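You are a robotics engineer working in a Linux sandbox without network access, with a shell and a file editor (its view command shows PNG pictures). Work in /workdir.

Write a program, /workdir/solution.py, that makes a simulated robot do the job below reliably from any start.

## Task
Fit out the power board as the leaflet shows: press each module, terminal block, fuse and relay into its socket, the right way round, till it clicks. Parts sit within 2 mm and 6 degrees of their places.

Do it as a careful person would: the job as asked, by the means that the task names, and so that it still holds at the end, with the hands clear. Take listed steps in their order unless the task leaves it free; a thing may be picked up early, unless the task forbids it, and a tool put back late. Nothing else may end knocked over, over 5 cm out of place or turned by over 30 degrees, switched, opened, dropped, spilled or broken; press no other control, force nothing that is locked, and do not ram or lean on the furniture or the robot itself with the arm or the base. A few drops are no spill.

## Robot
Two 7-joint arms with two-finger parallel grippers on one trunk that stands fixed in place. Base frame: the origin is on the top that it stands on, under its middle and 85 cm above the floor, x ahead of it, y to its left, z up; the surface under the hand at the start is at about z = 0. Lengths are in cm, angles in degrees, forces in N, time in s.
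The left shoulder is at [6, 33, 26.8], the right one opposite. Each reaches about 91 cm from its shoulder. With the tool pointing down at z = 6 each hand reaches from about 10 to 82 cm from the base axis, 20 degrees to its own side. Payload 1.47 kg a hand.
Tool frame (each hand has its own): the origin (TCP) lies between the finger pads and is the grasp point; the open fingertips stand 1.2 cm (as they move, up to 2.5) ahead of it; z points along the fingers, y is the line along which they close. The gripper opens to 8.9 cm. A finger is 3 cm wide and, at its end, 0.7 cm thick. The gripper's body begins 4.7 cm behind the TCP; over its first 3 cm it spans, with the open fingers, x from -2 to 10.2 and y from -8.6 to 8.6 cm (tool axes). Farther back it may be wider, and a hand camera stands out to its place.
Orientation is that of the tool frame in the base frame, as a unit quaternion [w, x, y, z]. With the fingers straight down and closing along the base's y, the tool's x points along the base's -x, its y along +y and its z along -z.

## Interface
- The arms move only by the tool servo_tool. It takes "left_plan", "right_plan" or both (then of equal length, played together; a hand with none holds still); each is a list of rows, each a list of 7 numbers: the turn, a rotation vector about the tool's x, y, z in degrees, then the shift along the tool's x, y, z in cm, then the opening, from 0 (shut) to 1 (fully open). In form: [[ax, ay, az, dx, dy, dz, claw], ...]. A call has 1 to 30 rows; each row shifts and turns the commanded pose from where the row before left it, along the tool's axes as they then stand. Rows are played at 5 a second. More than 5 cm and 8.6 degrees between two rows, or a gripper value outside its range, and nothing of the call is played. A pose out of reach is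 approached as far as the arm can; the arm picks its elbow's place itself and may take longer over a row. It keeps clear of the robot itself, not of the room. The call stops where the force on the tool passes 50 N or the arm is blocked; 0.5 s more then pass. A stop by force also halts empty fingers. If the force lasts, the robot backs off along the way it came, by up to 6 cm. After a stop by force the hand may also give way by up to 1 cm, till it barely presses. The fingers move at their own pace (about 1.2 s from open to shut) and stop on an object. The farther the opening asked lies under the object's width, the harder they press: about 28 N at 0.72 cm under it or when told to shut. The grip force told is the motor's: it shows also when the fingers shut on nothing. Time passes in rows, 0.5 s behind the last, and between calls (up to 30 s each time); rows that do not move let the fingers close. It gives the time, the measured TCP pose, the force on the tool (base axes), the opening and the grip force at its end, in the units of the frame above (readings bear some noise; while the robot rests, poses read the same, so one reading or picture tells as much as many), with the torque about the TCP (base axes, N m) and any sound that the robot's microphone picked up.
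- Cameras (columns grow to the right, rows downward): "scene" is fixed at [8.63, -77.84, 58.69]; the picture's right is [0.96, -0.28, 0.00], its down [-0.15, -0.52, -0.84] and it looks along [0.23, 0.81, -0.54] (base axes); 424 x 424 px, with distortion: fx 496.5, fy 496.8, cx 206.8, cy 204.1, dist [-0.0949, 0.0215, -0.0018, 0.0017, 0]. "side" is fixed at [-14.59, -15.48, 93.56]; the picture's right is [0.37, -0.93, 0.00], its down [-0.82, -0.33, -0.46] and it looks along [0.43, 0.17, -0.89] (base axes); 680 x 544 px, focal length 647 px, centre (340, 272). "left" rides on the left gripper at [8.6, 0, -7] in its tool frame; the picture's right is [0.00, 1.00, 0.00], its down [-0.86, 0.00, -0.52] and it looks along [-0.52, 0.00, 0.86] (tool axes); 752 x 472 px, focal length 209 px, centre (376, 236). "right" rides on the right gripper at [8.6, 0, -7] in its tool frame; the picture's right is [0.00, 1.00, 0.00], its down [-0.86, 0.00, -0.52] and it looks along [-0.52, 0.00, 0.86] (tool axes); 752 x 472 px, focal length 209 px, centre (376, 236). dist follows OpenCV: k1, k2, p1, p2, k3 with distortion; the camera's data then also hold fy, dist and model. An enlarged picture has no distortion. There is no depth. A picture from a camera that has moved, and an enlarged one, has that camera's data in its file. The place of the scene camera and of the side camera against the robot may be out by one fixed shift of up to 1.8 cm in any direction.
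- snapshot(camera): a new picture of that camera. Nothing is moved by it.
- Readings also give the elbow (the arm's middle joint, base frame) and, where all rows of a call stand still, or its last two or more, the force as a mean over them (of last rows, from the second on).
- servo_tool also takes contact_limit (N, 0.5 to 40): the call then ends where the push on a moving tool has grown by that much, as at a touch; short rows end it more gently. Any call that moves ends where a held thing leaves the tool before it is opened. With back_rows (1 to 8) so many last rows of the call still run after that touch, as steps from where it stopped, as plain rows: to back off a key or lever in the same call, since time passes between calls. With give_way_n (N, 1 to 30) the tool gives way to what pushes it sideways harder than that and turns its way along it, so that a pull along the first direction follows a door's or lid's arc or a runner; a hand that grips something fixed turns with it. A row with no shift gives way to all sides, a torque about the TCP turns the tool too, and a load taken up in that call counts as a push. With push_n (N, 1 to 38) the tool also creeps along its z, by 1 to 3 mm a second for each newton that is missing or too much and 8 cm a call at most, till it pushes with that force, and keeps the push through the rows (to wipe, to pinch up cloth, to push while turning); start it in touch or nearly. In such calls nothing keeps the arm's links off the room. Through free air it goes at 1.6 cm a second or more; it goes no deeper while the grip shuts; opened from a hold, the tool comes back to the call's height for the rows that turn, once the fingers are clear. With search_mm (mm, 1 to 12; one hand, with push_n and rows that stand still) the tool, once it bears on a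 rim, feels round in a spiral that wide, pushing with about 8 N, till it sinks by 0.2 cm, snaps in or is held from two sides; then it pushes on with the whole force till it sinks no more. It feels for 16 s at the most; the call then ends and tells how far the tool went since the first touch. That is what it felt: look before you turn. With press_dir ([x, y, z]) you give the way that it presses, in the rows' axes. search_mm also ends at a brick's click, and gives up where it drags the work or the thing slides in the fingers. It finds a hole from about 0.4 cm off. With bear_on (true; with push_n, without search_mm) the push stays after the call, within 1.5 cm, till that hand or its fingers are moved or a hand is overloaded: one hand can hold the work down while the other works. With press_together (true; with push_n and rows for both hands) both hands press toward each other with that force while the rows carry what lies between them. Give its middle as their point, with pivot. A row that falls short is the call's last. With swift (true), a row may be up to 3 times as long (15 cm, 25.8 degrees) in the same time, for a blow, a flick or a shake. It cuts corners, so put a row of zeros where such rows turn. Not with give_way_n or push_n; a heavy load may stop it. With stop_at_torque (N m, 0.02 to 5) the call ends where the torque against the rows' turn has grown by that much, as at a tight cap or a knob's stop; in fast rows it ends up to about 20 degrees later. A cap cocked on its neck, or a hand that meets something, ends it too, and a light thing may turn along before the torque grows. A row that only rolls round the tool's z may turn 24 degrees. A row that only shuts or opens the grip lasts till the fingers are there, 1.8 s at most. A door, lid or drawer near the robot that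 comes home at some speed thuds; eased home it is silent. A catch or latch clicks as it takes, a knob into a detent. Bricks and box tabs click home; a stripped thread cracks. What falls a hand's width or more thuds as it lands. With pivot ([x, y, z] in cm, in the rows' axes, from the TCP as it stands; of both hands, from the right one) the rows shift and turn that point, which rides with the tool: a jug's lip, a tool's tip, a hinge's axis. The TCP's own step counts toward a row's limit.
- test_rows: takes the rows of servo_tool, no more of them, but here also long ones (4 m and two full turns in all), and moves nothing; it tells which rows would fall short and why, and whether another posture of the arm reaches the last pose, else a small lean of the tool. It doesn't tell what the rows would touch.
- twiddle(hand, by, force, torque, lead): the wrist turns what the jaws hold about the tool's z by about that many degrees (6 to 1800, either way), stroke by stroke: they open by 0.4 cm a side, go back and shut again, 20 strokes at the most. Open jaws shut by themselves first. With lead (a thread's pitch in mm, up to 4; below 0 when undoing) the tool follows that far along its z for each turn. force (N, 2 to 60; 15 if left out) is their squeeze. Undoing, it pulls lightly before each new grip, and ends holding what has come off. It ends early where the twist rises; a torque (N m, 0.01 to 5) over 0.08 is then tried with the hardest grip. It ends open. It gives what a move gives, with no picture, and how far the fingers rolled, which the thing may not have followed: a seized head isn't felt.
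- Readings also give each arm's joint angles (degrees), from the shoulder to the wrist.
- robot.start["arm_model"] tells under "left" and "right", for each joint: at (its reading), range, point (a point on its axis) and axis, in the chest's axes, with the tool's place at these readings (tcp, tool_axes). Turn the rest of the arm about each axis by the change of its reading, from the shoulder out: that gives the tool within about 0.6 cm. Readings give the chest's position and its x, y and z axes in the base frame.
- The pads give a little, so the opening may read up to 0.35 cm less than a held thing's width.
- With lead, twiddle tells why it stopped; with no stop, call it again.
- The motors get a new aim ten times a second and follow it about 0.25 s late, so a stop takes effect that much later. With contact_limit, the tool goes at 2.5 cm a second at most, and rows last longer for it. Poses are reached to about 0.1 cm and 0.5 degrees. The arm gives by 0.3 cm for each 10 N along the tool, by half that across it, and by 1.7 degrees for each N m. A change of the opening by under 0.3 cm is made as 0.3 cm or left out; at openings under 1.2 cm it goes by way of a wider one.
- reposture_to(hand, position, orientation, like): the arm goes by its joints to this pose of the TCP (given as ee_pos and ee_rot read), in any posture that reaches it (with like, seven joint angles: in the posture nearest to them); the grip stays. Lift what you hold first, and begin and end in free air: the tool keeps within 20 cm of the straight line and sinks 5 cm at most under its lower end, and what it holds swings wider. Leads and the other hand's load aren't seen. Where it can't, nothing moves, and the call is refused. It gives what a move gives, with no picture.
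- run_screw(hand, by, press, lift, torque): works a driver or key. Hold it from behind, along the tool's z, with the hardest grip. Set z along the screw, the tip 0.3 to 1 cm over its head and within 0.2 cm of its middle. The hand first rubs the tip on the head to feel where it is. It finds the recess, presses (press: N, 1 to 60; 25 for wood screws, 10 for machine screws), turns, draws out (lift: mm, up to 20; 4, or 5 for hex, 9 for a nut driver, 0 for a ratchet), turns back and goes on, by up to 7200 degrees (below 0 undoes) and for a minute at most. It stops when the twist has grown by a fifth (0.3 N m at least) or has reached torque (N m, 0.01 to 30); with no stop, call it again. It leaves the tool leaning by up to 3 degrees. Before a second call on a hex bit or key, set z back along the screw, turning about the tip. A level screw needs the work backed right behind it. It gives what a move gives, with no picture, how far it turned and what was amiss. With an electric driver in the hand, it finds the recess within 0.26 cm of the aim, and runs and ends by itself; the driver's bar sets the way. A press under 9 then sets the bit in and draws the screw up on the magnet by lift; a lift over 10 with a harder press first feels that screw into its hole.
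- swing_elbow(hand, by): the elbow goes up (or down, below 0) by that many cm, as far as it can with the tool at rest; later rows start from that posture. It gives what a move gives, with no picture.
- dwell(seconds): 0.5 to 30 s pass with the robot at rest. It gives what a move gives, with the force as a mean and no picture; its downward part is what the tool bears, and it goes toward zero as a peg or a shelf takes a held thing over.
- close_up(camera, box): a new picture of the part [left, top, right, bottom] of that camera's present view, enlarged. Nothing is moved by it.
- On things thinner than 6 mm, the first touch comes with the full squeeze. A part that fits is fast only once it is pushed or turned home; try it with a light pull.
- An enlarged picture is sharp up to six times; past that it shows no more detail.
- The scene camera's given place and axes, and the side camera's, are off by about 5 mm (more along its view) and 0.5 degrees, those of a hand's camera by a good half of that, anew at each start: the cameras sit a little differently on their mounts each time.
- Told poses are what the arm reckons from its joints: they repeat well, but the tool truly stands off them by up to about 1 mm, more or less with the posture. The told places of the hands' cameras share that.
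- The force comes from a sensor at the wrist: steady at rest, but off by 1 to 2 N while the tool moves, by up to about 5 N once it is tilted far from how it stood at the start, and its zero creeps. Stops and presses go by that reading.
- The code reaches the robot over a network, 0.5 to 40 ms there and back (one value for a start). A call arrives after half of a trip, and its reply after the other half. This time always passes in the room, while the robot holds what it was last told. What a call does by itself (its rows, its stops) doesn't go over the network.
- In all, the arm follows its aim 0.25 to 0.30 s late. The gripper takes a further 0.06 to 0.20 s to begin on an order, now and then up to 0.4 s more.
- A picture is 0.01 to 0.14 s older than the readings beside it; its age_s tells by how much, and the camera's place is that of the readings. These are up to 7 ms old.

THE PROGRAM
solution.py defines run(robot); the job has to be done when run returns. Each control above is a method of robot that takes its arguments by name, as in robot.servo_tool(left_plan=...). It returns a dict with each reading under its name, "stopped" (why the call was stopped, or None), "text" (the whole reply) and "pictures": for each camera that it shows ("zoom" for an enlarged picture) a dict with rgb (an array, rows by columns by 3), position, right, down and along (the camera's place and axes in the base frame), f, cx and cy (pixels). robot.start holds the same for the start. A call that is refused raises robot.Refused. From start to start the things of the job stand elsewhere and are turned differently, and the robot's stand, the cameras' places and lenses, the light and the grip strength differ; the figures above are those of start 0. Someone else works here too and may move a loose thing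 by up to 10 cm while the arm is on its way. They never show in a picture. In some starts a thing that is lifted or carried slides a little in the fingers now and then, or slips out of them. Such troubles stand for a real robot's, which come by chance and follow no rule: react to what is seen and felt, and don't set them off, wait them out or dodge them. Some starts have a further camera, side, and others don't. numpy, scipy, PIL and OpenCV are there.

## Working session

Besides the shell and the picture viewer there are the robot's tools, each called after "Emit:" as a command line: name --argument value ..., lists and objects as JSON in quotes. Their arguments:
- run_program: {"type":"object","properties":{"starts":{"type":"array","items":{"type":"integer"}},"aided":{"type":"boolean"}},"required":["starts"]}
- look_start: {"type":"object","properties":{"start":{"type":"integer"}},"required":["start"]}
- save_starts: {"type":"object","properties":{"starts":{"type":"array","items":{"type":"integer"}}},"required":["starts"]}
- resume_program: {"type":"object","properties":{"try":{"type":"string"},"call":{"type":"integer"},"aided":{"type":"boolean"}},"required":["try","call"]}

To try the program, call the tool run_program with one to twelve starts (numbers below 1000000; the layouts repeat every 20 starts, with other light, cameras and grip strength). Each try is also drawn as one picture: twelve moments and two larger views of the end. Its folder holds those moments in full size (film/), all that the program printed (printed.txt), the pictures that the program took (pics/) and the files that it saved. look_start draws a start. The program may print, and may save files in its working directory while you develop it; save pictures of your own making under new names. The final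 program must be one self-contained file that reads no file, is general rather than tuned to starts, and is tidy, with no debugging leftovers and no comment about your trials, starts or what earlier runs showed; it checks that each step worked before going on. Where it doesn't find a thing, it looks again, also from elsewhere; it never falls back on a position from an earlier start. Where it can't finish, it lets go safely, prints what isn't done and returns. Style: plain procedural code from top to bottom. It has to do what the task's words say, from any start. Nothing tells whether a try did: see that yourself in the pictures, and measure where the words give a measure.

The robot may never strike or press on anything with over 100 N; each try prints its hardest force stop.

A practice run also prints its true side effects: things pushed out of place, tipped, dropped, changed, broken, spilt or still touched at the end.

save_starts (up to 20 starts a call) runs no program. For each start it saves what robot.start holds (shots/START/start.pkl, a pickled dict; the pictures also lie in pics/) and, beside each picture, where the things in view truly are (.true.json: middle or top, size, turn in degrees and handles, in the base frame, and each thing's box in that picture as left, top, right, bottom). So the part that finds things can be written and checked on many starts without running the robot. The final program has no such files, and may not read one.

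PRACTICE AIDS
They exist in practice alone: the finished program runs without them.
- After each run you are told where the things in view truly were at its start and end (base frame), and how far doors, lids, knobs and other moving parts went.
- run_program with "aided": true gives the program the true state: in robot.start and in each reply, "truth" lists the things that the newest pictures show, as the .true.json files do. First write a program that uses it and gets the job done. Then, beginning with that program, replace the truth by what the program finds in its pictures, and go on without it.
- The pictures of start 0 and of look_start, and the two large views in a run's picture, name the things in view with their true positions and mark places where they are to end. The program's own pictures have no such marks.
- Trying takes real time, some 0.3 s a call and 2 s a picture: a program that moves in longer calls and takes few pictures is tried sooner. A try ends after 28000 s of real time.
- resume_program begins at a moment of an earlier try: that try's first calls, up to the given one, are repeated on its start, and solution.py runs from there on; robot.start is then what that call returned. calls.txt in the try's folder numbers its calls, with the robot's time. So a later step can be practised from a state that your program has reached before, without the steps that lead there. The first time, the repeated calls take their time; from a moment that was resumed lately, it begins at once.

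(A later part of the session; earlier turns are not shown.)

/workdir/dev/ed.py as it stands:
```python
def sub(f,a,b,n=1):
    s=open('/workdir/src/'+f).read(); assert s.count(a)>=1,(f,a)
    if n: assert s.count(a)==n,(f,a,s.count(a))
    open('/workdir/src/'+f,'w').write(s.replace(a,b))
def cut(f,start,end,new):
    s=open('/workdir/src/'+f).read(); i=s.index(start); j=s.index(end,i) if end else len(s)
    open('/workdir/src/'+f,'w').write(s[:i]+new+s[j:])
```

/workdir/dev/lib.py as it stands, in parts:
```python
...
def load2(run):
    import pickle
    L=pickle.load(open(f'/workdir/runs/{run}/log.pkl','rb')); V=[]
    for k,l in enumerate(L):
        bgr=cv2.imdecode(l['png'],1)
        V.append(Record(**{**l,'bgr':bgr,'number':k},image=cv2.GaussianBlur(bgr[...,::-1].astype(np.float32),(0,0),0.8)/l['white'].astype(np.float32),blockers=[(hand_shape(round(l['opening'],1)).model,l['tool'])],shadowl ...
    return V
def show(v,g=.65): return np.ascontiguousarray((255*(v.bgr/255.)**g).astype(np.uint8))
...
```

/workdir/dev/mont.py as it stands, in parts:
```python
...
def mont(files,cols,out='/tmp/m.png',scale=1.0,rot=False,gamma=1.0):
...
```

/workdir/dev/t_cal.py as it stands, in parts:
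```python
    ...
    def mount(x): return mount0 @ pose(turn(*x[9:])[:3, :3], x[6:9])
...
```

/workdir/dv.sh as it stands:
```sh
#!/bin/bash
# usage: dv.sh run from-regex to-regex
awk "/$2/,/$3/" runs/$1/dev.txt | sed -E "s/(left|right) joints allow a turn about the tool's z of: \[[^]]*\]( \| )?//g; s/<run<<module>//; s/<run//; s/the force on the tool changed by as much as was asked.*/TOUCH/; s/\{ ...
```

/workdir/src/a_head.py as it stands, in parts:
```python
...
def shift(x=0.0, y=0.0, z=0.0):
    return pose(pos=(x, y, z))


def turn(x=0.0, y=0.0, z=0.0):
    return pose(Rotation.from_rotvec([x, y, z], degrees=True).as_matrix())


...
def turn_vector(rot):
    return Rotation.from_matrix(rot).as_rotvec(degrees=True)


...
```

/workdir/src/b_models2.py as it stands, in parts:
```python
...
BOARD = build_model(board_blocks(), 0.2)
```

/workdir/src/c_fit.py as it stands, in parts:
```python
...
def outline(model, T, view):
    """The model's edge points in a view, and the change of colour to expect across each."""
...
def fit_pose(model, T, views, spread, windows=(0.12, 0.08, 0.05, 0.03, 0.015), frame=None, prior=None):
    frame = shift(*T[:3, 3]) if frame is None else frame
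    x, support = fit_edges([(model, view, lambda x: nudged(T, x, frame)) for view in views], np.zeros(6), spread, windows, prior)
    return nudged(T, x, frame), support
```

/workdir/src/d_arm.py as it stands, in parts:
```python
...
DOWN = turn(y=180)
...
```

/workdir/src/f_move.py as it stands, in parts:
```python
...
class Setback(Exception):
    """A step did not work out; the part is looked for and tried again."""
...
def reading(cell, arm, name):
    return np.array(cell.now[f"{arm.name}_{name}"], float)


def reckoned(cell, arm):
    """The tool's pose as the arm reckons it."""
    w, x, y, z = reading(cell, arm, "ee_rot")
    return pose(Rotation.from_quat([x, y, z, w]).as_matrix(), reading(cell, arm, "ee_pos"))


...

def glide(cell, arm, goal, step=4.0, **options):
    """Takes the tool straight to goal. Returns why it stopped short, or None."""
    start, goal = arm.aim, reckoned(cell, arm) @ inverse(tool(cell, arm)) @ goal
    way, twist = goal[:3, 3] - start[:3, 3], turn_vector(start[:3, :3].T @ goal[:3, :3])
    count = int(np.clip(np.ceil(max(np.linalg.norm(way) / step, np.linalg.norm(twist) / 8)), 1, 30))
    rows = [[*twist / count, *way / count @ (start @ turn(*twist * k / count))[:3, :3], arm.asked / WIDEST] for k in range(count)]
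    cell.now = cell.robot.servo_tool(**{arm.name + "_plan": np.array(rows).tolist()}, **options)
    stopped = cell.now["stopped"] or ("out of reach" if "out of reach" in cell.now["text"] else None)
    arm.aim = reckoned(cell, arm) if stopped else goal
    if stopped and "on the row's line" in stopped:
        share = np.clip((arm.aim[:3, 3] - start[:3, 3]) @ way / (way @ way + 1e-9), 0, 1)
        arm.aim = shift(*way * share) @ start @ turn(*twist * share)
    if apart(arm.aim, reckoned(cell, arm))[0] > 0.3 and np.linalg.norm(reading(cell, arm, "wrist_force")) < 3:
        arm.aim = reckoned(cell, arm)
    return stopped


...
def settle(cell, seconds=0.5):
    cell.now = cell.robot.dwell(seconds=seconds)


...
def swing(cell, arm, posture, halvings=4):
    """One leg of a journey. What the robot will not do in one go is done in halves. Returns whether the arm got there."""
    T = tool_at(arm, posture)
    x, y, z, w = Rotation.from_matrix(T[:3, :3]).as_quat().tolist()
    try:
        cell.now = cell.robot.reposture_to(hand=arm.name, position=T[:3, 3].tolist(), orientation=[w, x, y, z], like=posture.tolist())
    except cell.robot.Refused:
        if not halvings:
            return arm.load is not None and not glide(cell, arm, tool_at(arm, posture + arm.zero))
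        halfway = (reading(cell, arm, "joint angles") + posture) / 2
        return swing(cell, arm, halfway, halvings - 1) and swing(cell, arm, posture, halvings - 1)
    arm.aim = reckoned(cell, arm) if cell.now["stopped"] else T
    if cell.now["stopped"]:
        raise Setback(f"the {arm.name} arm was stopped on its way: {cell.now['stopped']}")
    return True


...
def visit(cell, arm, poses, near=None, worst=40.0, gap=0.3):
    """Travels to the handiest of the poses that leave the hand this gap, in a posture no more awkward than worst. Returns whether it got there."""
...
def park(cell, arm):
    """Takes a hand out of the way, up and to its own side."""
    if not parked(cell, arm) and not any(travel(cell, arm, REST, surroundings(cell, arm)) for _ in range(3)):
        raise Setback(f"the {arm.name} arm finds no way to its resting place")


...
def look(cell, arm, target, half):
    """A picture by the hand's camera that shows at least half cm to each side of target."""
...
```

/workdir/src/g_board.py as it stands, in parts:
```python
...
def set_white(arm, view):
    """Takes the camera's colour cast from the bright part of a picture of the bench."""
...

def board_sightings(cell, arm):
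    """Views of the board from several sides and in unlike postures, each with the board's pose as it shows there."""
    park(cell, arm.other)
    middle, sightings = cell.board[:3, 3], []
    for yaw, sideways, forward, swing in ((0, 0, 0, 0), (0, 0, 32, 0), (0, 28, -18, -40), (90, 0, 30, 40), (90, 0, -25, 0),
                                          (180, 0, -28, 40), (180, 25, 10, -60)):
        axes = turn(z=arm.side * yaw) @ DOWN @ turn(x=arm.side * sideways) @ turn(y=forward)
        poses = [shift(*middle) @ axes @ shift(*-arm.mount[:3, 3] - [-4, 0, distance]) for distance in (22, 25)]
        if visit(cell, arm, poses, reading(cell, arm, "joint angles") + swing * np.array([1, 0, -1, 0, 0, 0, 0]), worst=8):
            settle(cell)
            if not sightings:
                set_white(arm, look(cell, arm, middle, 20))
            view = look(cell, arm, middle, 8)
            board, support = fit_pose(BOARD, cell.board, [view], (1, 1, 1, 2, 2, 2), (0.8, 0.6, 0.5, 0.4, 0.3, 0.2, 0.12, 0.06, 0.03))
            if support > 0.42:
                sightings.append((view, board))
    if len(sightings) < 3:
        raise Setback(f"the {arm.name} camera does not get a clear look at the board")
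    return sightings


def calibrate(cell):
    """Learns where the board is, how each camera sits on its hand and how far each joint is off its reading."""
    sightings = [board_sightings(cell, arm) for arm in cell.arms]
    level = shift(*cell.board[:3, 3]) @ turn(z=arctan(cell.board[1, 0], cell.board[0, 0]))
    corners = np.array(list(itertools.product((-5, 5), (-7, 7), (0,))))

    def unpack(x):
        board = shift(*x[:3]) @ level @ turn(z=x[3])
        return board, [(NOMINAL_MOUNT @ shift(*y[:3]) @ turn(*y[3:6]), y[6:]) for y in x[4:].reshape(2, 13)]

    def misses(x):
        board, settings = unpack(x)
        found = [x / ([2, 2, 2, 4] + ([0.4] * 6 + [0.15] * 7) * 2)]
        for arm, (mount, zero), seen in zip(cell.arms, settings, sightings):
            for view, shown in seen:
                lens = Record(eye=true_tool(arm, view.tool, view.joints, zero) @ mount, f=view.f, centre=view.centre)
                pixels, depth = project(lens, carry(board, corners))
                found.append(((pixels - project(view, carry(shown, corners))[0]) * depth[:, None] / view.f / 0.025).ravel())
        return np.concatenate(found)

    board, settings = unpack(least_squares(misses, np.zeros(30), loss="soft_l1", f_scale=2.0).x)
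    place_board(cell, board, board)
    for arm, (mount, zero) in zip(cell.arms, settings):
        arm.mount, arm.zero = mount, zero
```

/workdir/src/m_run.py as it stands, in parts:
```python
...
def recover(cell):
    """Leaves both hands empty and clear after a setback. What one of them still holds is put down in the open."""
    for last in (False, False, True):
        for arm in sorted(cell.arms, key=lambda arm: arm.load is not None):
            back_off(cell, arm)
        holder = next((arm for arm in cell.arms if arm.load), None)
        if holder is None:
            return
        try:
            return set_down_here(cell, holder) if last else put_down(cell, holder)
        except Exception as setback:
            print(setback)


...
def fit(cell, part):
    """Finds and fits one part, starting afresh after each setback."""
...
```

```bash
cd /workdir; ls runs/020_start64 runs/020_start64/pics | head -40; cut -c1-200 runs/020_start64/dev.txt | head -30
```

```text
runs/020_start64:
calls.txt
dev.txt
film
film.png
log.pkl
pics
printed.txt
solution.py

runs/020_start64/pics:
000_left.json
000_left.png
000_right.json
000_right.png
000_scene.json
000_scene.png
000_side.json
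000_side.png
007_zoom.json
007_zoom.png
010_zoom.json
010_zoom.png
011_zoom.json
011_zoom.png
015_zoom.json
015_zoom.png
018_zoom.json
018_zoom.png
022_zoom.json
022_zoom.png
028_zoom.json
028_zoom.png
032_zoom.json
032_zoom.png
033_zoom.json
033_zoom.png
036_zoom.json
036_zoom.png
040_zoom.json
#1 t1.0 survey<run<run r  [ 44.05 -13.91  29.8 ] F [ 0.   0.2 -0.3] w 8.87 g 0.0 head pan, tilt: [11.6, 65.1] 
#2 t1.8 survey<run<run l  [38.59 25.53 29.84] F [-0.2  0.   0. ] w 8.87 g 0.2 head pan, tilt: [11.6, 65.1] 
#3 t5.3 swing<travel<park l  [27.52 57.94 30.41] q [  8 -41 -41 129 -26  86  -1] head pan, tilt: [11.6, 65.1] 
#4 t6.7 swing<travel<visit r  [27.96 -6.03 27.98] q [  66  -26  -12  133   -6   73 -124] head pan, tilt: [11.6, 65.1] 
#7 t9.1 swing<travel<visit r  [27.13 -2.28 20.37] q [  70  -17  -14  138   -5   59 -121] head pan, tilt: [11.6, 65.1] 
#11 t13.1 swing<travel<visit r  [22.5  -0.14 17.96] q [ 26   3  44 121 -11  80 -16] head pan, tilt: [11.6, 65.1] 
#14 t16.1 swing<travel<visit r  [25.49 -2.28 17.75] q [ 15  -2  31 128  21  76  36] head pan, tilt: [11.6, 65.1] 
#17 t19.4 swing<travel<visit r  [15.38  3.55 14.97] q [-24 -27 101 122  10  75  67] head pan, tilt: [11.6, 65.1] 
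SETBACK board_sightings<calibrate<survey the right camera does not get a clear look at the board
#20 t22.0 survey<run<run r  [15.33  3.52 29.86] F [-0.1 -0.2 -0.1] w 8.87 g 0.1 head pan, tilt: [11.6, 65.1] 
#21 t24.9 swing<travel<visit r  [22.17 -0.81 27.7 ] q [ -6 -28  62 119  12  88 -42] head pan, tilt: [11.6, 65.1] 
#22 t27.8 swing<travel<visit r  [27.98 -5.99 27.99] q [  -2  -36   42  132   23   78 -151] head pan, tilt: [11.6, 65.1] 
#25 t30.2 swing<travel<visit r  [27.06 -2.24 20.38] q [   0  -28   51  137   23   63 -144] head pan, tilt: [11.6, 65.1] 
#29 t34.2 swing<travel<visit r  [22.43 -0.07 17.95] q [-30 -32  90 121  17  82 -43] head pan, tilt: [11.6, 65.1] 
#32 t37.6 swing<travel<visit r  [26.8  -2.32 20.39] q [  2  -2  41 123  20  81  36] head pan, tilt: [11.6, 65.1] 
#35 t40.8 swing<travel<visit r  [15.27  3.6  14.95] q [-24 -26 101 122  10  75  67] head pan, tilt: [11.6, 65.1] 
SETBACK board_sightings<calibrate<survey the right camera does not get a clear look at the board
#38 t43.3 survey<run<run r  [15.23  3.6  29.85] F [ 0.2 -0.3  0. ] w 8.87 g 0.0 head pan, tilt: [11.6, 65.1] 
#39 t46.2 swing<travel<visit r  [22.19 -0.81 27.72] q [ -5 -28  62 119  13  88 -42] head pan, tilt: [11.6, 65.1] 
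#40 t49.1 swing<travel<visit r  [28.02 -6.03 28.02] q [  -2  -36   42  131   23   78 -151] head pan, tilt: [11.6, 65.1] 
#43 t51.5 swing<travel<visit r  [27.04 -2.23 20.32] q [   0  -28   51  137   24   63 -144] head pan, tilt: [11.6, 65.1] 
#47 t55.5 swing<travel<visit r  [22.51 -0.08 17.87] q [-31 -32  90 120  18  82 -43] head pan, tilt: [11.6, 65.1] 
#50 t58.9 swing<travel<visit r  [26.78 -2.24 20.35] q [  2  -2  41 123  20  81  36] head pan, tilt: [11.6, 65.1] 
#53 t62.0 swing<travel<visit r  [15.32  3.65 15.02] q [-24 -26 101 122  10  75  67] head pan, tilt: [11.6, 65.1] 
SETBACK board_sightings<calibrate<survey the right camera does not get a clear look at the board
#56 t65.3 swing<travel<park r  [ 38.39 -23.34  36.35] q [ -6 -34  29 125  -9  81  33] head pan, tilt: [11.6, 65.1] 
#57 t67.5 swing<travel<park r  [ 27.49 -57.89  30.38] q [  8 -41 -41 129 -26  86  -2] head pan, tilt: [11.6, 65.1] 
```

```bash
cd /workdir && for s in 62 63 67; do echo "## $s"; grep -E "SETBACK|PLAN|REFUSED|EXC|WRONG|===== [a-z]" runs/020_start$s/dev.txt | grep -v "plan_direct none" | cut -c1-150 | sed -E 's/ tip \[.*cost/ cost/' ; done
```

```text
## 62
===== controller module t 69.4 call 54
PLAN plan_direct left ax1 w1.81/3.0 f0.82 cost -20.9 0.6s
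===== driver module t 129.6 call 102
PLAN plan_direct right ax1 w0.90/2.1 f0.84 cost -18.9 1.1s
===== large terminal block t 187.8 call 149
PLAN plan_direct left ax0 w1.50/2.7 f0.93 cost -25.9 0.5s
SETBACK close_in<pick_up<fit_once the large terminal block is no longer where it was
PLAN plan_direct left ax0 w1.50/2.7 f0.93 cost -24.7 0.5s
===== small terminal block t 286.8 call 219
PLAN plan_direct left ax1 w1.14/2.3 f0.85 cost -21.8 0.6s
===== red blade fuse t 336.6 call 261
PLAN plan_direct left ax0 w0.50/1.7 f0.93 cost -25.0 0.6s
===== blue blade fuse t 385.8 call 305
PLAN plan_handover none 0.3s
PLAN plan_pinch right ax2 w2.16/3.4 f0.50 cost -12.5 1.1s
SETBACK put_down<fit_once<fit the right hand finds no place to put the blue blade fuse down
SETBACK put_down<recover<recover the right hand finds no place to put the blue blade fuse down
SETBACK put_down<recover<recover the right hand finds no place to put the blue blade fuse down
PLAN plan_handover none 0.3s
PLAN plan_pinch left ax2 w2.15/3.4 f0.65 cost -16.7 1.0s
# 364 swing<travel<visit reposture_to REFUSED it found no way there; nothing moved [24.497177120963386, 37.67873622852369, 53.96107332947835, 110.6404
SETBACK swing<travel<visit the left arm was stopped on its way: stopped (left hand): the held thing left the tool; the commanded pose is now the measu
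PLAN plan_handover right ax1 w1.86/3.1 f0.57 cost -19.1 1.6s 
SETBACK grasp<hand_over<fit_once the blue blade fuse did not come squarely between the fingers
PLAN plan_handover right ax1 w1.86/3.1 f0.39 cost -17.3 1.6s 
# 468 swing<travel<visit reposture_to REFUSED it found no way there; nothing moved [13.038220170153478, -34.460853338550194, -17.858438543741176, 168.
===== yellow blade fuse t 699.6 call 513
PLAN plan_handover none 0.3s
PLAN plan_pinch right ax1 w1.90/3.1 f0.63 cost -18.5 0.9s
PLAN plan_handover right ax1 w1.86/3.1 f0.28 cost -18.0 1.8s 
===== plug-in relay t 832.6 call 607
PLAN plan_direct left ax1 w2.78/4.0 f0.98 cost -27.8 0.5s
===== plug-in relay t 883.4 call 656
PLAN plan_direct right ax0 w2.78/4.0 f0.98 cost -24.3 0.7s
## 63
===== controller module t 55.0 call 44
PLAN plan_direct left ax1 w1.81/3.0 f0.82 cost -23.5 0.6s
===== driver module t 115.9 call 93
PLAN plan_handover left ax1 w1.57/2.8 f0.67 cost -25.0 2.6s 
# 139 swing<travel<visit reposture_to REFUSED it found no way there; nothing moved [62.37211224769305, -19.7910530713608, -69.203645618842, 147.512464
===== large terminal block t 219.0 call 188
PLAN plan_direct left ax0 w1.50/2.7 f0.96 cost -27.2 0.6s
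===== small terminal block t 282.5 call 240
PLAN plan_handover left ax0 w1.50/2.7 f0.76 cost -28.2 2.7s 
SETBACK close_in<pick_up<fit_once the small terminal block is no longer where it was
PLAN plan_handover left ax0 w1.50/2.7 f0.76 cost -28.0 2.3s 
===== red blade fuse t 475.3 call 373
PLAN plan_handover none 0.3s
PLAN plan_pinch right ax1 w2.05/3.3 f0.54 cost -15.8 1.4s
PLAN plan_handover right ax1 w1.86/3.1 f0.28 cost -16.0 1.6s 
===== blue blade fuse t 587.4 call 462
PLAN plan_handover none 0.3s
PLAN plan_pinch right ax1 w1.90/3.1 f0.26 cost -6.8 2.0s
# 477 swing<travel<visit reposture_to REFUSED it found no way there; nothing moved [53.685879717453716, 23.868334853397677, 42.479790750595335, 115.54
# 478 swing<swing<travel reposture_to REFUSED it found no way there; nothing moved [58.94293985872686, 23.784167426698836, 42.489895375297664, 116.372
# 480 swing<swing<swing reposture_to REFUSED it found no way there; nothing moved [58.94293985872686, 23.784167426698836, 42.489895375297664, 116.3721
# 481 swing<swing<swing reposture_to REFUSED it found no way there; nothing moved [60.771469929363434, 23.492083713349416, 41.89494768764883, 116.6360
# 482 swing<swing<swing reposture_to REFUSED it found no way there; nothing moved [61.685734964681714, 23.34604185667471, 41.59747384382442, 116.76804
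PLAN plan_handover left ax1 w1.86/3.1 f0.28 cost -16.2 1.3s 
===== yellow blade fuse t 729.8 call 569
PLAN plan_handover none 0.4s
PLAN plan_pinch right ax2 w1.90/3.1 f0.60 cost -14.6 1.0s
PLAN plan_handover right ax1 w1.86/3.1 f0.28 cost -13.4 1.4s 
===== plug-in relay t 844.7 call 659
PLAN plan_direct right ax1 w2.78/4.0 f0.98 cost -28.5 0.5s
===== plug-in relay t 899.9 call 712
PLAN plan_direct right ax1 w2.78/4.0 f0.98 cost -26.1 0.6s
## 67
===== controller module t 87.7 call 61
PLAN plan_direct left ax1 w1.81/3.0 f0.82 cost -23.1 0.5s
SETBACK pick_up<fit_once<fit the left hand did not get where it was sent: stopped in row 3 (left hand): the held thing left the tool; the commanded po
PLAN plan_direct left ax1 w1.81/3.0 f0.82 cost -23.1 0.5s
SETBACK swing<travel<visit the left arm was stopped on its way: stopped (left hand): the held thing left the tool; the commanded pose is now the measu
PLAN plan_handover right ax1 w1.81/3.0 f0.88 cost -27.6 3.3s 
# 145 swing<travel<visit reposture_to REFUSED it found no way there; nothing moved [57.67640176357667, -33.93077158867924, -8.831650612624772, 168.519
# 146 swing<swing<travel reposture_to REFUSED it found no way there; nothing moved [77.73820088178833, -10.56538579433962, -36.11582530631239, 149.509
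# 151 swing<travel<visit reposture_to REFUSED it found no way there; nothing moved [-58.77803821282461, 32.47774798784547, 33.062041815141136, 142.574
# 153 swing<swing<travel reposture_to REFUSED it found no way there; nothing moved [-58.77803821282461, 32.47774798784547, 33.062041815141136, 142.574
# 178 swing<travel<visit reposture_to REFUSED it found no way there; nothing moved [41.26282230316754, 5.062037902057002, 25.963779864759772, 126.2846
SETBACK swing<travel<visit the left arm was stopped on its way: stopped (left hand): the held thing left the tool; the commanded pose is now the measu
PLAN plan_handover none 3.6s
PLAN plan_pinch left ax0 w4.25/5.5 f0.66 cost -19.3 3.1s
SETBACK close_in<pick_up<fit_once the controller module is no longer where it was
PLAN plan_handover left ax1 w1.81/3.0 f0.88 cost -27.9 4.5s 
SETBACK pick_up<fit_once<fit the left hand did not get where it was sent: stopped in row 3 (left hand): the held thing left the tool; the commanded po
PLAN plan_handover left ax1 w1.81/3.0 f0.88 cost -27.5 4.0s 
# 280 swing<travel<visit reposture_to REFUSED it found no way there; nothing moved [39.53809613611509, 41.25892725721604, 2.0419259954909075, 122.8004
# 282 swing<swing<travel reposture_to REFUSED it found no way there; nothing moved [39.53809613611509, 41.25892725721604, 2.0419259954909075, 122.8004
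===== driver module t 522.4 call 327
PLAN plan_handover left ax1 w1.57/2.8 f0.67 cost -25.0 3.0s 
SETBACK hand_over<fit_once<fit the left arm finds no way to meet the other
PLAN plan_handover left ax1 w1.57/2.8 f0.67 cost -26.3 3.5s 
# 410 swing<travel<visit reposture_to REFUSED it found no way there; nothing moved [71.35108674724134, 3.7412740631632424, -53.53829441641327, 139.326
===== large terminal block t 678.5 call 435
PLAN plan_direct left ax0 w1.50/2.7 f0.96 cost -27.9 0.5s
===== small terminal block t 731.5 call 485
PLAN plan_direct left ax0 w1.50/2.7 f0.88 cost -23.3 0.5s
SETBACK swing<travel<visit the left arm was stopped on its way: stopped (left hand): the held thing left the tool; the commanded pose is now the measu
PLAN plan_handover left ax1 w1.14/2.3 f0.66 cost -30.3 2.0s 
# 568 swing<travel<visit reposture_to REFUSED it found no way there; nothing moved [80.77271011375355, -22.42444275214394, -58.4831872233037, 145.0012
===== red blade fuse t 876.0 call 595
PLAN plan_handover none 0.4s
PLAN plan_pinch right ax2 w2.42/3.6 f0.62 cost -18.3 1.6s
SETBACK swing<travel<visit the right arm was stopped on its way: stopped (right hand): the held thing left the tool; the commanded pose is now the mea
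PLAN plan_handover left ax1 w1.86/3.1 f0.28 cost -17.4 1.4s 
===== blue blade fuse t 1036.8 call 712
PLAN plan_direct right ax0 w0.50/1.7 f0.93 cost -26.7 0.7s
===== yellow blade fuse t 1079.5 call 755
PLAN plan_handover none 0.3s
PLAN plan_pinch right ax2 w1.90/3.1 f0.59 cost -17.2 0.8s
SETBACK slide_over<pinch<pick_up the fingers met something on their way to the yellow blade fuse
PLAN plan_handover none 0.3s
PLAN plan_pinch right ax2 w1.90/3.1 f0.59 cost -17.1 0.8s
PLAN plan_handover right ax1 w1.86/3.1 f0.28 cost -17.4 1.6s 
===== plug-in relay t 1256.6 call 876
PLAN plan_direct right ax0 w2.78/4.0 f0.98 cost -28.5 0.5s
===== plug-in relay t 1310.8 call 928
PLAN plan_handover right ax1 w2.78/4.0 f0.93 cost -36.8 2.2s 
# 976 swing<travel<visit reposture_to REFUSED it found no way there; nothing moved [-37.945931807498006, 11.849257959338669, 93.2096150229745, 133.249
# 978 swing<swing<travel reposture_to REFUSED it found no way there; nothing moved [-37.945931807498006, 11.849257959338669, 93.2096150229745, 133.249
```

```bash
cd /workdir && ./dv.sh 020_start67 "===== controller" "===== RESULT" 190 | grep -v "swing<travel<visit\|pose_in\|swing<travel<park\|route\|swing<swing\|press<" | head -70
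```

```text
===== controller module t 87.7 call 61
PLAN plan_direct left ax1 w1.81/3.0 f0.82 tip [ 0. 0. -0.08] z [ 0. 0. -1.] cost -23.1 0.5s
#70 t106.4 set_fingers<approach<pick_up l [27.54 57.92 30.37] F [-0.1 -0.3 -0.5] w 2.99 g 0.1 
 track track<close_in v [20] sup 0.54 d(tool) [-0.03 0.05 -0.03] [0. 0. 0.]
#75 t116.1 close_in<pick_up<fit_once l cl6 [ 32.74 -18.14 5.87] F [-0.4 0.2 -0.1] w 2.99 g 0.0 
 track track<close_in v [20, 21] sup 0.52 d(tool) [0.01 0. 0. ] [0. 0. 0.]
#78 t118.2 close_in<pick_up<fit_once l cl6 [ 32.73 -18.11 5.47] F [-0.4 0. -0.4] w 2.99 g 0.2 
#79 t119.8 slide_over<grasp<pick_up l cl3 [ 32.74 -18.13 4.1 ] F [-0.1 -0.1 -0.1] w 2.99 g 0.1 
#80 t121.1 set_fingers<grasp<pick_up l [ 32.74 -18.13 4.08] F [-0.3 -0.3 0. ] w 1.8 g 27.6 
#81 t122.1 pick_up<fit_once<fit l [ 32.77 -18.13 5.28] F [-0.6 0. -0.7] w 1.8 g 27.4 
#82 t123.4 pick_up<fit_once<fit l [ 32.72 -18.14 11.67] F [-0.4 -0.4 0.5] w 0.0 g 16.2 stopped in row 3 (left hand): the held thing left the tool; the commanded pose is now the measured one 
SETBACK pick_up<fit_once<fit the left hand did not get where it was sent: stopped in row 3 (left hand): the held thing left the tool; the commanded pose is now the measured one
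PLAN plan_direct left ax1 w1.81/3.0 f0.82 tip [ 0. 0. -0.08] z [ 0. 0. -1.] cost -23.1 0.5s
#97 t149.6 set_fingers<approach<pick_up l [27.56 57.98 30.38] F [-0.6 -0.1 -0.3] w 2.99 g 0.1 
 track track<close_in v [26] sup 0.50 d(tool) [-0.01 -0.03 -0.01] [0. 0. 0.]
#102 t157.9 close_in<pick_up<fit_once l cl6 [ 32.83 -17.88 5.76] F [-0.5 -0.1 -0.4] w 2.99 g 0.1 
 track track<close_in v [26, 27] sup 0.46 d(tool) [ 0.05 -0.02 -0. ] [0. 0. 0.]
#105 t159.9 close_in<pick_up<fit_once l cl6 [ 32.88 -17.87 5.43] F [-0.5 -0.1 -0.2] w 2.99 g 0.2 
#106 t161.5 slide_over<grasp<pick_up l cl3 [ 32.87 -17.84 4.09] F [-0.4 0.1 -0.1] w 2.99 g 0.1 
#107 t162.9 set_fingers<grasp<pick_up l [ 32.86 -17.84 4.1 ] F [-0.3 0.1 0. ] w 1.84 g 28.3 
#108 t163.9 pick_up<fit_once<fit l [ 32.87 -17.82 5.26] F [-0.6 0.1 -0.3] w 1.84 g 28.3 
#109 t165.2 pick_up<fit_once<fit l [ 32.84 -17.81 11.61] F [-0.5 -0.7 0.2] w 1.84 g 27.6 
 track track<seen_in_hand v [28] sup 0.39 d(tool) [-0.04 0.02 -0.05] [-0.02 0.46 0.01]
PLAN plan_direct none 0.4s
PLAN plan_handover right ax1 w1.81/3.0 f0.88 tip [0.4 0. 0.69] z [-0.11 0. 0.99] cost -27.6 3.3s 
 taking ax0 w4.22/5.4 f0.72 tip [ 0.04 0. -0.1 ] z [ 0. 0. -1.] meet [ 22.57 -21.87 22.08] 4.1
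#127 t200.1 set_fingers<approach<pick_up r [27.66 -2.5 8.15] F [-0.3 0.1 0. ] w 3.09 g 0.0 
 track track<close_in v [33] sup 0.42 d(tool) [0.06 0.06 0.02] [0. 0. 0.]
#132 t210.4 close_in<pick_up<fit_once r cl6 [ 29.84 -18.32 5.73] F [-0.3 0.2 -0.1] w 3.09 g 0.1 
 track track<close_in v [33, 34] sup 0.34 d(tool) [ 0.01 0. -0.02] [0. 0. 0.]
#135 t212.5 close_in<pick_up<fit_once r cl6 [ 29.86 -18.3 5.37] F [-0.2 0.3 -0.2] w 3.09 g 0.0 
#136 t214.2 slide_over<grasp<pick_up r cl3 [ 29.86 -18.4 3.72] F [-0.1 0. 0. ] w 3.09 g 0.1 
#137 t216.6 slide_over<grasp<pick_up r cl2 [ 29.86 -18.33 3.42] F [ 0. -0.4 0.4] w 3.09 g 0.3 stopped in row 9 (right hand): TOUCH
#138 t217.7 set_fingers<grasp<pick_up r [ 29.88 -18.32 3.45] F [0.7 0.1 0.9] w 1.8 g 27.8 
#139 t218.7 pick_up<fit_once<fit r [ 29.87 -18.33 4.63] F [-0.5 0. -0.1] w 1.8 g 28.0 
#140 t219.9 pick_up<fit_once<fit r [ 29.82 -18.4 10.83] F [-0.2 0.1 -0.3] w 1.8 g 28.3 
 track track<seen_in_hand v [35] sup 0.33 d(tool) [-0.02 -0.01 -0.02] [ 0.16 -0.21 -0.16]
#143 t223.5 set_fingers<hand_over<fit_once l [27.47 58. 30.4 ] F [-0.4 -0.1 -0.3] w 5.41 g 0.0 
 track track<seen_in_hand v [36] sup 0.20 d(tool) [-0.01 0.01 -0.01] [ 0.14 -0. 0.12]
 track track<hand_over v [37] sup 0.41 d(tool) [0.05 0.03 0.03] [0. 0. 0.]
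 track track<close_in v [38] sup 0.40 d(tool) [-0. -0. 0.] [0. 0. 0.]
#165 t247.3 close_in<hand_over<fit_once l cl6 [ 20.68 -18.95 24.18] F [-2. 1. -0.5] w 5.41 g 0.1 
 track track<close_in v [38, 39] sup 0.33 d(tool) [-0.01 -0.01 0.03] [0. 0. 0.]
#168 t249.4 close_in<hand_over<fit_once l cl6 [ 20.88 -19.27 24.06] F [-1.9 0.9 -0.1] w 5.41 g 0.1 
#169 t251.0 slide_over<grasp<hand_over l cl3 [ 21.46 -20.24 23.31] F [-1.7 1.3 -0.5] w 5.41 g 0.1 
#170 t252.9 set_fingers<grasp<hand_over l [ 21.53 -20.21 23.26] F [-2.5 1.7 -0.4] w 4.15 g 27.1 
#171 t254.0 set_fingers<release<open_and_leave r [ 23.68 -23.52 21.76] F [-0.3 0.5 0. ] w 3.03 g 0.0 
#172 t257.4 open_and_leave<hand_over<fit_once r cl10 [ 27.06 -28.95 18.82] F [-0.2 0.6 0.4] w 3.03 g 0.2 
 track track<seen_in_hand v [40] sup 0.46 d(tool) [ 0.01 0.04 -0.04] [ 0.1 0.41 -0.07]
#183 t278.9 set_down_here<put_down<recover l cl4 [ 28.77 -19. 4.67] F [-0.6 -0.3 0. ] w 0.0 g 22.7 
#184 t283.2 set_down_here<put_down<recover l cl2 [ 28.74 -19. 3.38] F [-0.2 -0.3 0.3] w 0.0 g 21.7 stopped in row 18 (left hand): TOUCH
#185 t284.8 set_fingers<release<open_and_leave l [ 28.76 -18.99 3.36] F [-0.7 -0.2 -0.1] w 5.41 g 0.0 
#186 t288.6 open_and_leave<set_down_here<put_down l cl10 [ 28.81 -18.96 11.38] F [-0.6 -0.1 -0.4] w 5.41 g 0.1 
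PLAN plan_direct none 0.6s
PLAN plan_handover none 3.6s
PLAN plan_pinch left ax0 w4.25/5.5 f0.66 tip [0.03 0.7 0.65] z [-0.11 -0. 0.99] cost -19.3 3.1s
#209 t338.2 set_fingers<approach<pick_up l [27.49 57.96 30.36] F [-0.6 -0.1 -0.3] w 5.41 g 0.1 
 track track<close_in v [47] sup 0.21 d(tool) [ 0.28 0.07 -0.06] [0. 0. 0.]
#215 t347.6 close_in<pick_up<fit_once l cl6 [ 25.49 -14.14 5.77] F [-0.7 -0.3 -0.3] w 5.41 g 0.0 
 track track<close_in v [47, 48] sup -0.15 d(tool) [ 0.04 0.01 -0.1 ] [0. 0. 0.]
SETBACK close_in<pick_up<fit_once the controller module is no longer where it was
#218 t352.0 back_off<recover<recover l cl12 [ 25.54 -14.09 12.1 ] F [-0.4 -0.4 -0.7] w 5.41 g 0.2 
PLAN plan_direct none 0.5s
PLAN plan_handover left ax1 w1.81/3.0 f0.88 tip [0.4 0. 0.69] z [-0.11 0. 0.99] cost -27.9 4.5s 
 taking ax0 w4.22/5.4 f0.72 tip [ 0.04 0. -0.1 ] z [ 0. 0. -1.] meet [ 34.35 -19.83 21.17] 3.5
#233 t383.7 set_fingers<approach<pick_up l [27.57 57.9 30.39] F [-0.3 -0.4 -0.4] w 2.99 g 0.0 
 track track<close_in v [53] sup 0.39 d(tool) [ 0.02 -0.07 -0.01] [0. 0. 0.]
#238 t391.4 close_in<pick_up<fit_once l cl6 [ 25.34 -20.53 5.85] F [-0.6 -0.3 -0.3] w 2.99 g 0.1 
 track track<close_in v [53, 54] sup 0.35 d(tool) [ 0.01 0. -0.03] [0. 0. 0.]
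#241 t393.5 close_in<pick_up<fit_once l cl6 [ 25.33 -20.55 5.54] F [-0.5 -0.4 -0.7] w 2.99 g 0.1 
```

```bash
cd /workdir && export OMP_NUM_THREADS=1 OPENBLAS_NUM_THREADS=1; cat > dev/t_c64.py <<'E'
import sys; exec(open('/workdir/dev/lib.py').read()); sys.path.insert(0,'/workdir/dev'); from mont import mont
V=load2('020_start64'); ims=[]
for v in V[:6]:
    B=V[1].board
    T,s=fit_pose(BOARD,B,[v],(1,1,1,2,2,2),(0.8,0.6,0.5,0.4,0.3,0.2,0.12,0.06,0.03))
    print(v.number,v.caller,s,T[:3,3],B[:3,3],turn_vector(B[:3,:3]),v.white)
    im=show(v)
    for p in outline(BOARD,T,v).pixel: cv2.circle(im,tuple((p*16).round().astype(int)),16,(255,0,255),-1,cv2.LINE_AA,4)
    ims.append(im)
mont(ims,3,scale=0.62)
E
python3 dev/t_c64.py
```

```text
0 find_board<survey<run 0.7312115999312405 [22.502 -2.348  2.387] [22.499 -2.339  2.401] [ 0.141 -0.013 -0.456] [1. 1. 1.]
1 board_sightings<calibrate<survey 0.748857337562106 [22.467 -2.386  2.371] [22.499 -2.339  2.401] [ 0.141 -0.013 -0.456] [0.938 0.998 1.064]
2 board_sightings<calibrate<survey 0.8297657034946657 [22.454 -2.388  2.373] [22.499 -2.339  2.401] [ 0.141 -0.013 -0.456] [0.937 0.998 1.063]
3 board_sightings<calibrate<survey 0.7044046810409699 [23.374 -2.737  2.234] [22.499 -2.339  2.401] [ 0.141 -0.013 -0.456] [0.937 0.998 1.063]
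4 board_sightings<calibrate<survey 0.2739912702076578 [22.21  -3.145  1.239] [22.499 -2.339  2.401] [ 0.141 -0.013 -0.456] [0.937 0.998 1.063]
5 board_sightings<calibrate<survey 0.28058814445045654 [22.903 -2.148  2.606] [22.499 -2.339  2.401] [ 0.141 -0.013 -0.456] [0.937 0.998 1.063]
```

View /tmp/m.png

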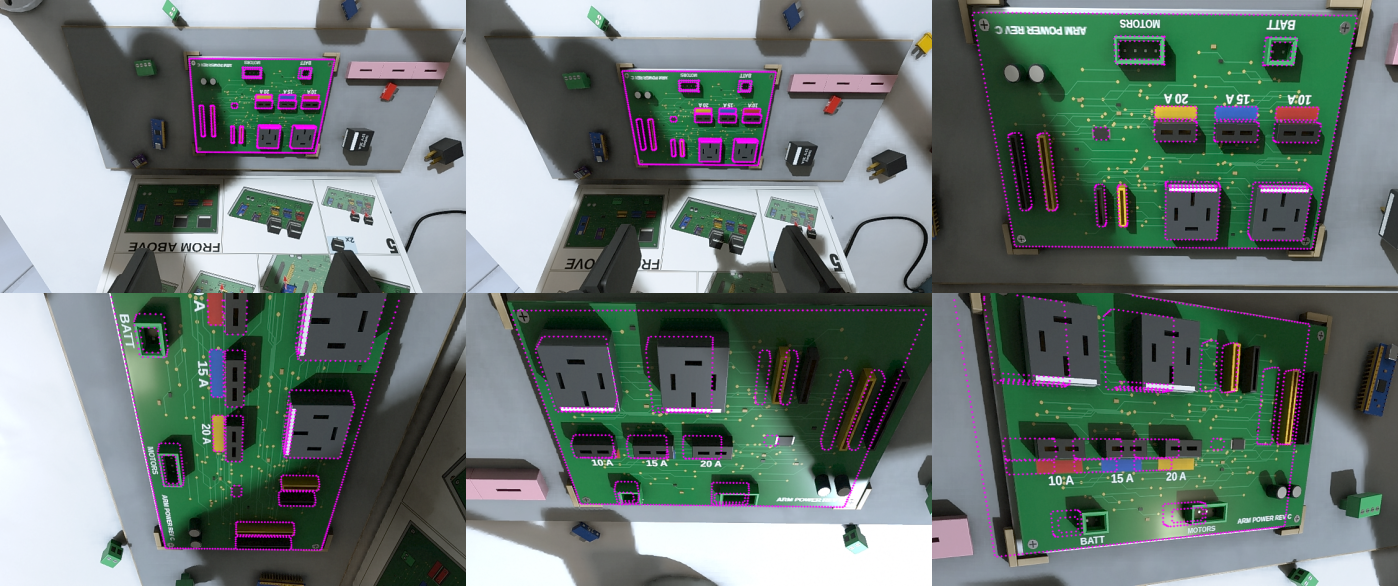

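```bash
cd /workdir && python3 - <<'E'
exec(open('/workdir/dev/ed.py').read())
cut('g_board.py','def board_sightings','def calibrate','''def board_about(view, guess):
    """The board's pose in a picture by a camera that may sit a good way off its told place, and the support for it."""
    fits = []
    for x, y in sorted(itertools.product((0, 1.1, -1.1, 2.2, -2.2), repeat=2), key=np.linalg.norm):
        fits.append(fit_pose(BOARD, shift(x, y) @ guess, [view], (1, 1, 1, 2, 2, 2), (0.8, 0.6, 0.5, 0.4, 0.3, 0.2, 0.12, 0.06, 0.03)))
        if fits[-1][1] > 0.55:
            break
    return max(fits, key=lambda fit: fit[1])


def board_sightings(cell, arm):
    """Views of the board from several sides and in unlike postures, each with the board's pose as it shows there."""
    park(cell, arm.other)
    middle, sightings = cell.board[:3, 3], []
    for yaw, sideways, forward, elbow in ((0, 0, 0, 0), (0, 0, 32, 0), (0, 28, -18, -40), (90, 0, 30, 40), (90, 0, -25, 0),
                                          (180, 0, -28, 40), (180, 25, 10, -60)):
        near = reading(cell, arm, "joint angles") + elbow * np.array([1, 0, -1, 0, 0, 0, 0])
        for share, aside in ((1, 0), (1, 35), (0.6, 0), (0.6, 35)):
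            axes = turn(z=arm.side * (yaw + aside)) @ DOWN @ turn(x=arm.side * sideways * share) @ turn(y=forward * share)
            if visit(cell, arm, [shift(*middle) @ axes @ shift(*-arm.mount[:3, 3] - [-4, 0, back]) for back in (22, 25)], near, 8, 1.0):
                settle(cell)
                if not sightings:
                    set_white(arm, look(cell, arm, middle, 20))
                view = look(cell, arm, middle, 8)
                board, support = board_about(view, cell.board)
                sightings += [(view, board)] if support > 0.42 else []
                break
    if len(sightings) < 3:
        raise Setback(f"the {arm.name} camera does not get a clear look at the board")
    return sightings


''')
sub('f_move.py','''def glide(cell, arm, goal''','''def note_loss(cell, arm):
    if "left the tool" in (cell.now["stopped"] or ""):
        arm.load = None


def glide(cell, arm, goal''')
sub('f_move.py','''    arm.aim = reckoned(cell, arm) if stopped else goal
''','''    arm.aim = reckoned(cell, arm) if stopped else goal
    note_loss(cell, arm)
''')
sub('f_move.py','''    arm.aim = reckoned(cell, arm) if cell.now["stopped"] else T
''','''    arm.aim = reckoned(cell, arm) if cell.now["stopped"] else T
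    note_loss(cell, arm)
''')
sub('m_run.py','''    for last in (False, False, True):
''','''    for last in (False, False, True):
        settle(cell, 1.5)
''')
E
sed -i 's/T,s=fit_pose(BOARD,B.*/T,s=board_about(v,B)/' dev/t_c64.py;  export OMP_NUM_THREADS=1 OPENBLAS_NUM_THREADS=1; time python3 dev/t_c64.py | cut -c1-100;  ./dv.sh 020_start62 "===== blue" "===== RESULT" 190 | grep -v "swing<travel<park\|route\|swing<swing\|press<" | head -64
```

```text
0 find_board<survey<run 0.7312115999312405 [22.502 -2.348  2.387] [22.499 -2.339  2.401] [ 0.141 -0.
1 board_sightings<calibrate<survey 0.748857337562106 [22.467 -2.386  2.371] [22.499 -2.339  2.401] [
2 board_sightings<calibrate<survey 0.8297657034946657 [22.454 -2.388  2.373] [22.499 -2.339  2.401] 
3 board_sightings<calibrate<survey 0.7044046810409699 [23.374 -2.737  2.234] [22.499 -2.339  2.401] 
4 board_sightings<calibrate<survey 0.6378959478660219 [23.014 -3.679  2.252] [22.499 -2.339  2.401] 
5 board_sightings<calibrate<survey 0.6970882703291099 [22.885 -3.522  2.657] [22.499 -2.339  2.401] 
===== blue blade fuse t 385.8 call 305
#306 t386.9 swing<travel<visit l [27.63 -2.34 10.2 ] q [ 14 42 64 107 136 -60 7] 
#309 t390.8 swing<travel<visit l [15.73 1.49 11.58] q [ 7 33 90 135 127 -55 102] 
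 pose_in blue blade fuse [68, 69] [17.57 0.25 0.32] tilt 87 score 11.1 merit 0.34 lead 3.2
PLAN plan_direct none 0.4s
PLAN plan_handover none 0.3s
PLAN plan_pinch right ax2 w2.16/3.4 f0.50 tip [-0.23 1.07 0.49] z [-1. -0. -0.05] cost -12.5 1.1s
#315 t401.5 set_fingers<approach<pick_up r [ 27.58 -57.94 30.4 ] F [-0.2 0.3 -0.4] w 3.4 g 0.0 
#316 t403.8 swing<travel<visit r [ 38.33 -30.77 22.24] q [ -9 -10 31 130 -22 84 52] 
#317 t406.0 swing<travel<visit r [17.36 -4.56 16.24] q [-30 19 105 131 -19 83 104] 
#318 t407.4 swing<travel<visit r [16.47 0.61 10.01] q [-33 35 104 148 -45 52 123] 
 track track<close_in v [70] sup 0.36 d(tool) [ 0.01 -0.01 0.01] [0. 0. 0.]
#321 t411.6 close_in<pick_up<fit_once r cl6 [16.45 0.56 3.89] F [-0.3 0.4 -0.1] w 3.4 g 0.1 
 track track<close_in v [70, 71] sup 0.37 d(tool) [ 0. -0. -0.] [0. 0. 0.]
#324 t413.7 close_in<pick_up<fit_once r cl6 [16.49 0.54 3.56] F [-0.4 0.3 0. ] w 3.4 g 0.1 
#325 t414.9 slide_over<pinch<pick_up r cl3 [16.48 0.53 2.86] F [-0.3 0.5 -0.3] w 3.4 g 0.0 
#326 t417.2 slide_over<pinch<pick_up r cl2 [16.49 0.55 2.49] F [-0.6 0.2 0.1] w 3.4 g 0.0 stopped in row 9 (right hand): TOUCH
#327 t419.2 set_fingers<pinch<pick_up r [16.5 0.58 2.54] F [-0.7 -0.8 3.9] w 1.89 g 5.2 
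#328 t420.2 set_fingers<pinch<pick_up r [16.5 0.59 2.54] F [-0.6 -0.5 3.9] w 1.89 g 16.2 
#329 t421.3 pick_up<fit_once<fit r [16.48 0.54 3.61] F [-0.4 0.2 -0.4] w 1.89 g 15.0 
#330 t422.5 pick_up<fit_once<fit r [16.44 0.57 10.01] F [-0.2 0.5 -0.4] w 1.89 g 15.7 
SETBACK put_down<fit_once<fit the right hand finds no place to put the blue blade fuse down
#331 t424.4 back_off<recover<recover r cl12 [16.46 0.56 11.94] F [-0.5 0.5 -0.1] w 1.89 g 15.8 
SETBACK put_down<recover<recover the right hand finds no place to put the blue blade fuse down
SETBACK put_down<recover<recover the right hand finds no place to put the blue blade fuse down
#332 t429.2 set_down_here<recover<recover r cl4 [16.48 0.58 3.37] F [-0.4 0.4 -0.3] w 1.89 g 16.1 
#333 t432.3 set_down_here<recover<recover r cl2 [16.46 0.56 2.52] F [-0.4 0.6 0.1] w 1.89 g 16.1 stopped in row 13 (right hand): TOUCH
#334 t433.9 set_fingers<release<open_and_leave r [16.46 0.56 2.51] F [-0.4 0.5 -0.1] w 3.33 g 0.1 
#335 t437.8 open_and_leave<set_down_here<recover r cl10 [16.42 0.61 10.56] F [-0.4 0.4 -0.3] w 3.33 g 0.1 
#336 t439.1 swing<travel<visit r [20.93 4.75 10.82] q [-25 30 92 138 -34 48 122] 
#339 t441.8 swing<travel<visit r [10.12 7.23 10.01] q [ -6 27 91 139 -38 48 82] 
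 pose_in blue blade fuse [72, 73] [17.68 0.28 0.31] tilt 85 score 10.9 merit 0.37 lead 3.3
PLAN plan_direct none 0.4s
PLAN plan_handover none 0.3s
PLAN plan_pinch left ax2 w2.15/3.4 f0.65 tip [ 0.26 -0.71 0.41] z [ 0.99 -0.11 -0.08] cost -16.7 1.0s
#345 t451.6 set_fingers<approach<pick_up l [27.54 57.91 30.39] F [ 0.5 0. -0.8] w 3.4 g 0.0 
#346 t453.4 swing<travel<visit l [24.7 39.4 26.53] q [-23 -82 -29 167 6 78 -48] 
#347 t455.7 swing<travel<visit l [37.88 14.21 38.26] q [ 13 -64 16 165 84 25 -56] 
#348 t457.9 swing<travel<visit l [15.88 9.67 17.2 ] q [ 51 -43 60 163 160 -28 -58] 
#349 t460.3 swing<travel<visit l [ 45.02 -15.36 35.06] q [ 24 3 38 116 85 -9 -48] 
#350 t462.1 swing<travel<visit l [16.93 0.25 10.02] q [ 15 33 74 124 139 -53 -71] 
 track track<close_in v [74] sup 0.33 d(tool) [-0.07 0.1 0.01] [0. 0. 0.]
#353 t466.2 close_in<pick_up<fit_once l cl6 [16.86 0.15 4.22] F [ 0.5 -0.2 -0.2] w 3.4 g 0.1 
 track track<close_in v [74, 75] sup 0.25 d(tool) [-0. -0.01 -0.01] [0. 0. 0.]
#356 t468.2 close_in<pick_up<fit_once l cl6 [16.88 0.16 3.82] F [ 0.6 0. -0.2] w 3.4 g 0.0 
#357 t469.6 slide_over<pinch<pick_up l cl3 [16.88 0.14 2.87] F [ 0.5 -0.3 -0.3] w 3.4 g 0.0 
#358 t472.1 slide_over<pinch<pick_up l cl2 [16.88 0.15 2.48] F [ 0.5 -0.1 0.2] w 3.4 g 0.1 stopped in row 10 (left hand): TOUCH
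#359 t473.4 set_fingers<pinch<pick_up l [16.88 0.12 2.55] F [ 0.5 -0.1 2.6] w 1.89 g 5.7 
#360 t475.0 set_fingers<pinch<pick_up l [16.88 0.11 2.55] F [0.2 0. 2.9] w 1.89 g 16.2 
#361 t476.0 pick_up<fit_once<fit l [16.86 0.17 3.66] F [ 0.2 0.2 -0.4] w 1.89 g 15.7 
#362 t477.1 pick_up<fit_once<fit l [16.87 0.23 10. ] F [ 0.2 -0.1 0. ] w 1.89 g 15.7 
#363 t479.3 swing<travel<visit l [23.01 -3.32 14.42] q [-23 34 108 144 107 -38 -79] 
# 364 swing<travel<visit reposture_to REFUSED it found no way there; nothing moved [24.497177120963386, 37.67873622852369, 53.96107332947835, 110.64048640256107, 53.66961469375839, 11.811408
#367 t483.8 swing<travel<visit l [ 21.45 -31.17 9.72] q [ 61 43 14 81 11 53 -48] stopped (left hand): the held thing left the tool; the commanded pose is now the measured one 
SETBACK swing<travel<visit the left arm was stopped on its way: stopped (left hand): the held thing left the tool; the commanded pose is now the measured one
#368 t485.3 back_off<recover<recover l cl12 [ 21.65 -31.11 12.12] F [ 0.5 -0.3 0.1] w 1.26 g 0.1 
#369 t487.8 swing<travel<visit l [30.31 0.41 27.54] q [ 48 -10 2 119 7 76 -132] 
 pose_in yellow blade fuse [76] [18.94 13.23 -0.06] tilt 59 score 6.6 merit 0.37 lead 0.2
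 pose_in plug-in relay [76] [27.95 20.17 0.39] tilt 30 score 2.4 merit 0.15 lead 0.6
 pose_in plug-in relay [76] [25.52 9.81 2.89] tilt 17 score 3.7 merit 0.19 lead 2.8
 pose_in plug-in relay [76] [20.78 10.14 2.55] tilt 24 score 4.2 merit 0.19 lead 1.3
 pose_in plug-in relay [77] [25.53 10.07 2.38] tilt 19 score 3.5 merit 0.16 lead 0.4
 pose_in plug-in relay [77] [30.88 2.67 2.44] tilt 1 score 12.4 merit 0.46 lead 1.3
#373 t492.9 swing<travel<visit l [30.38 17.07 27.54] q [ 38 -31 -6 136 1 81 -148] 
real	0m1.467s
user	0m1.345s
sys	0m0.125s
```

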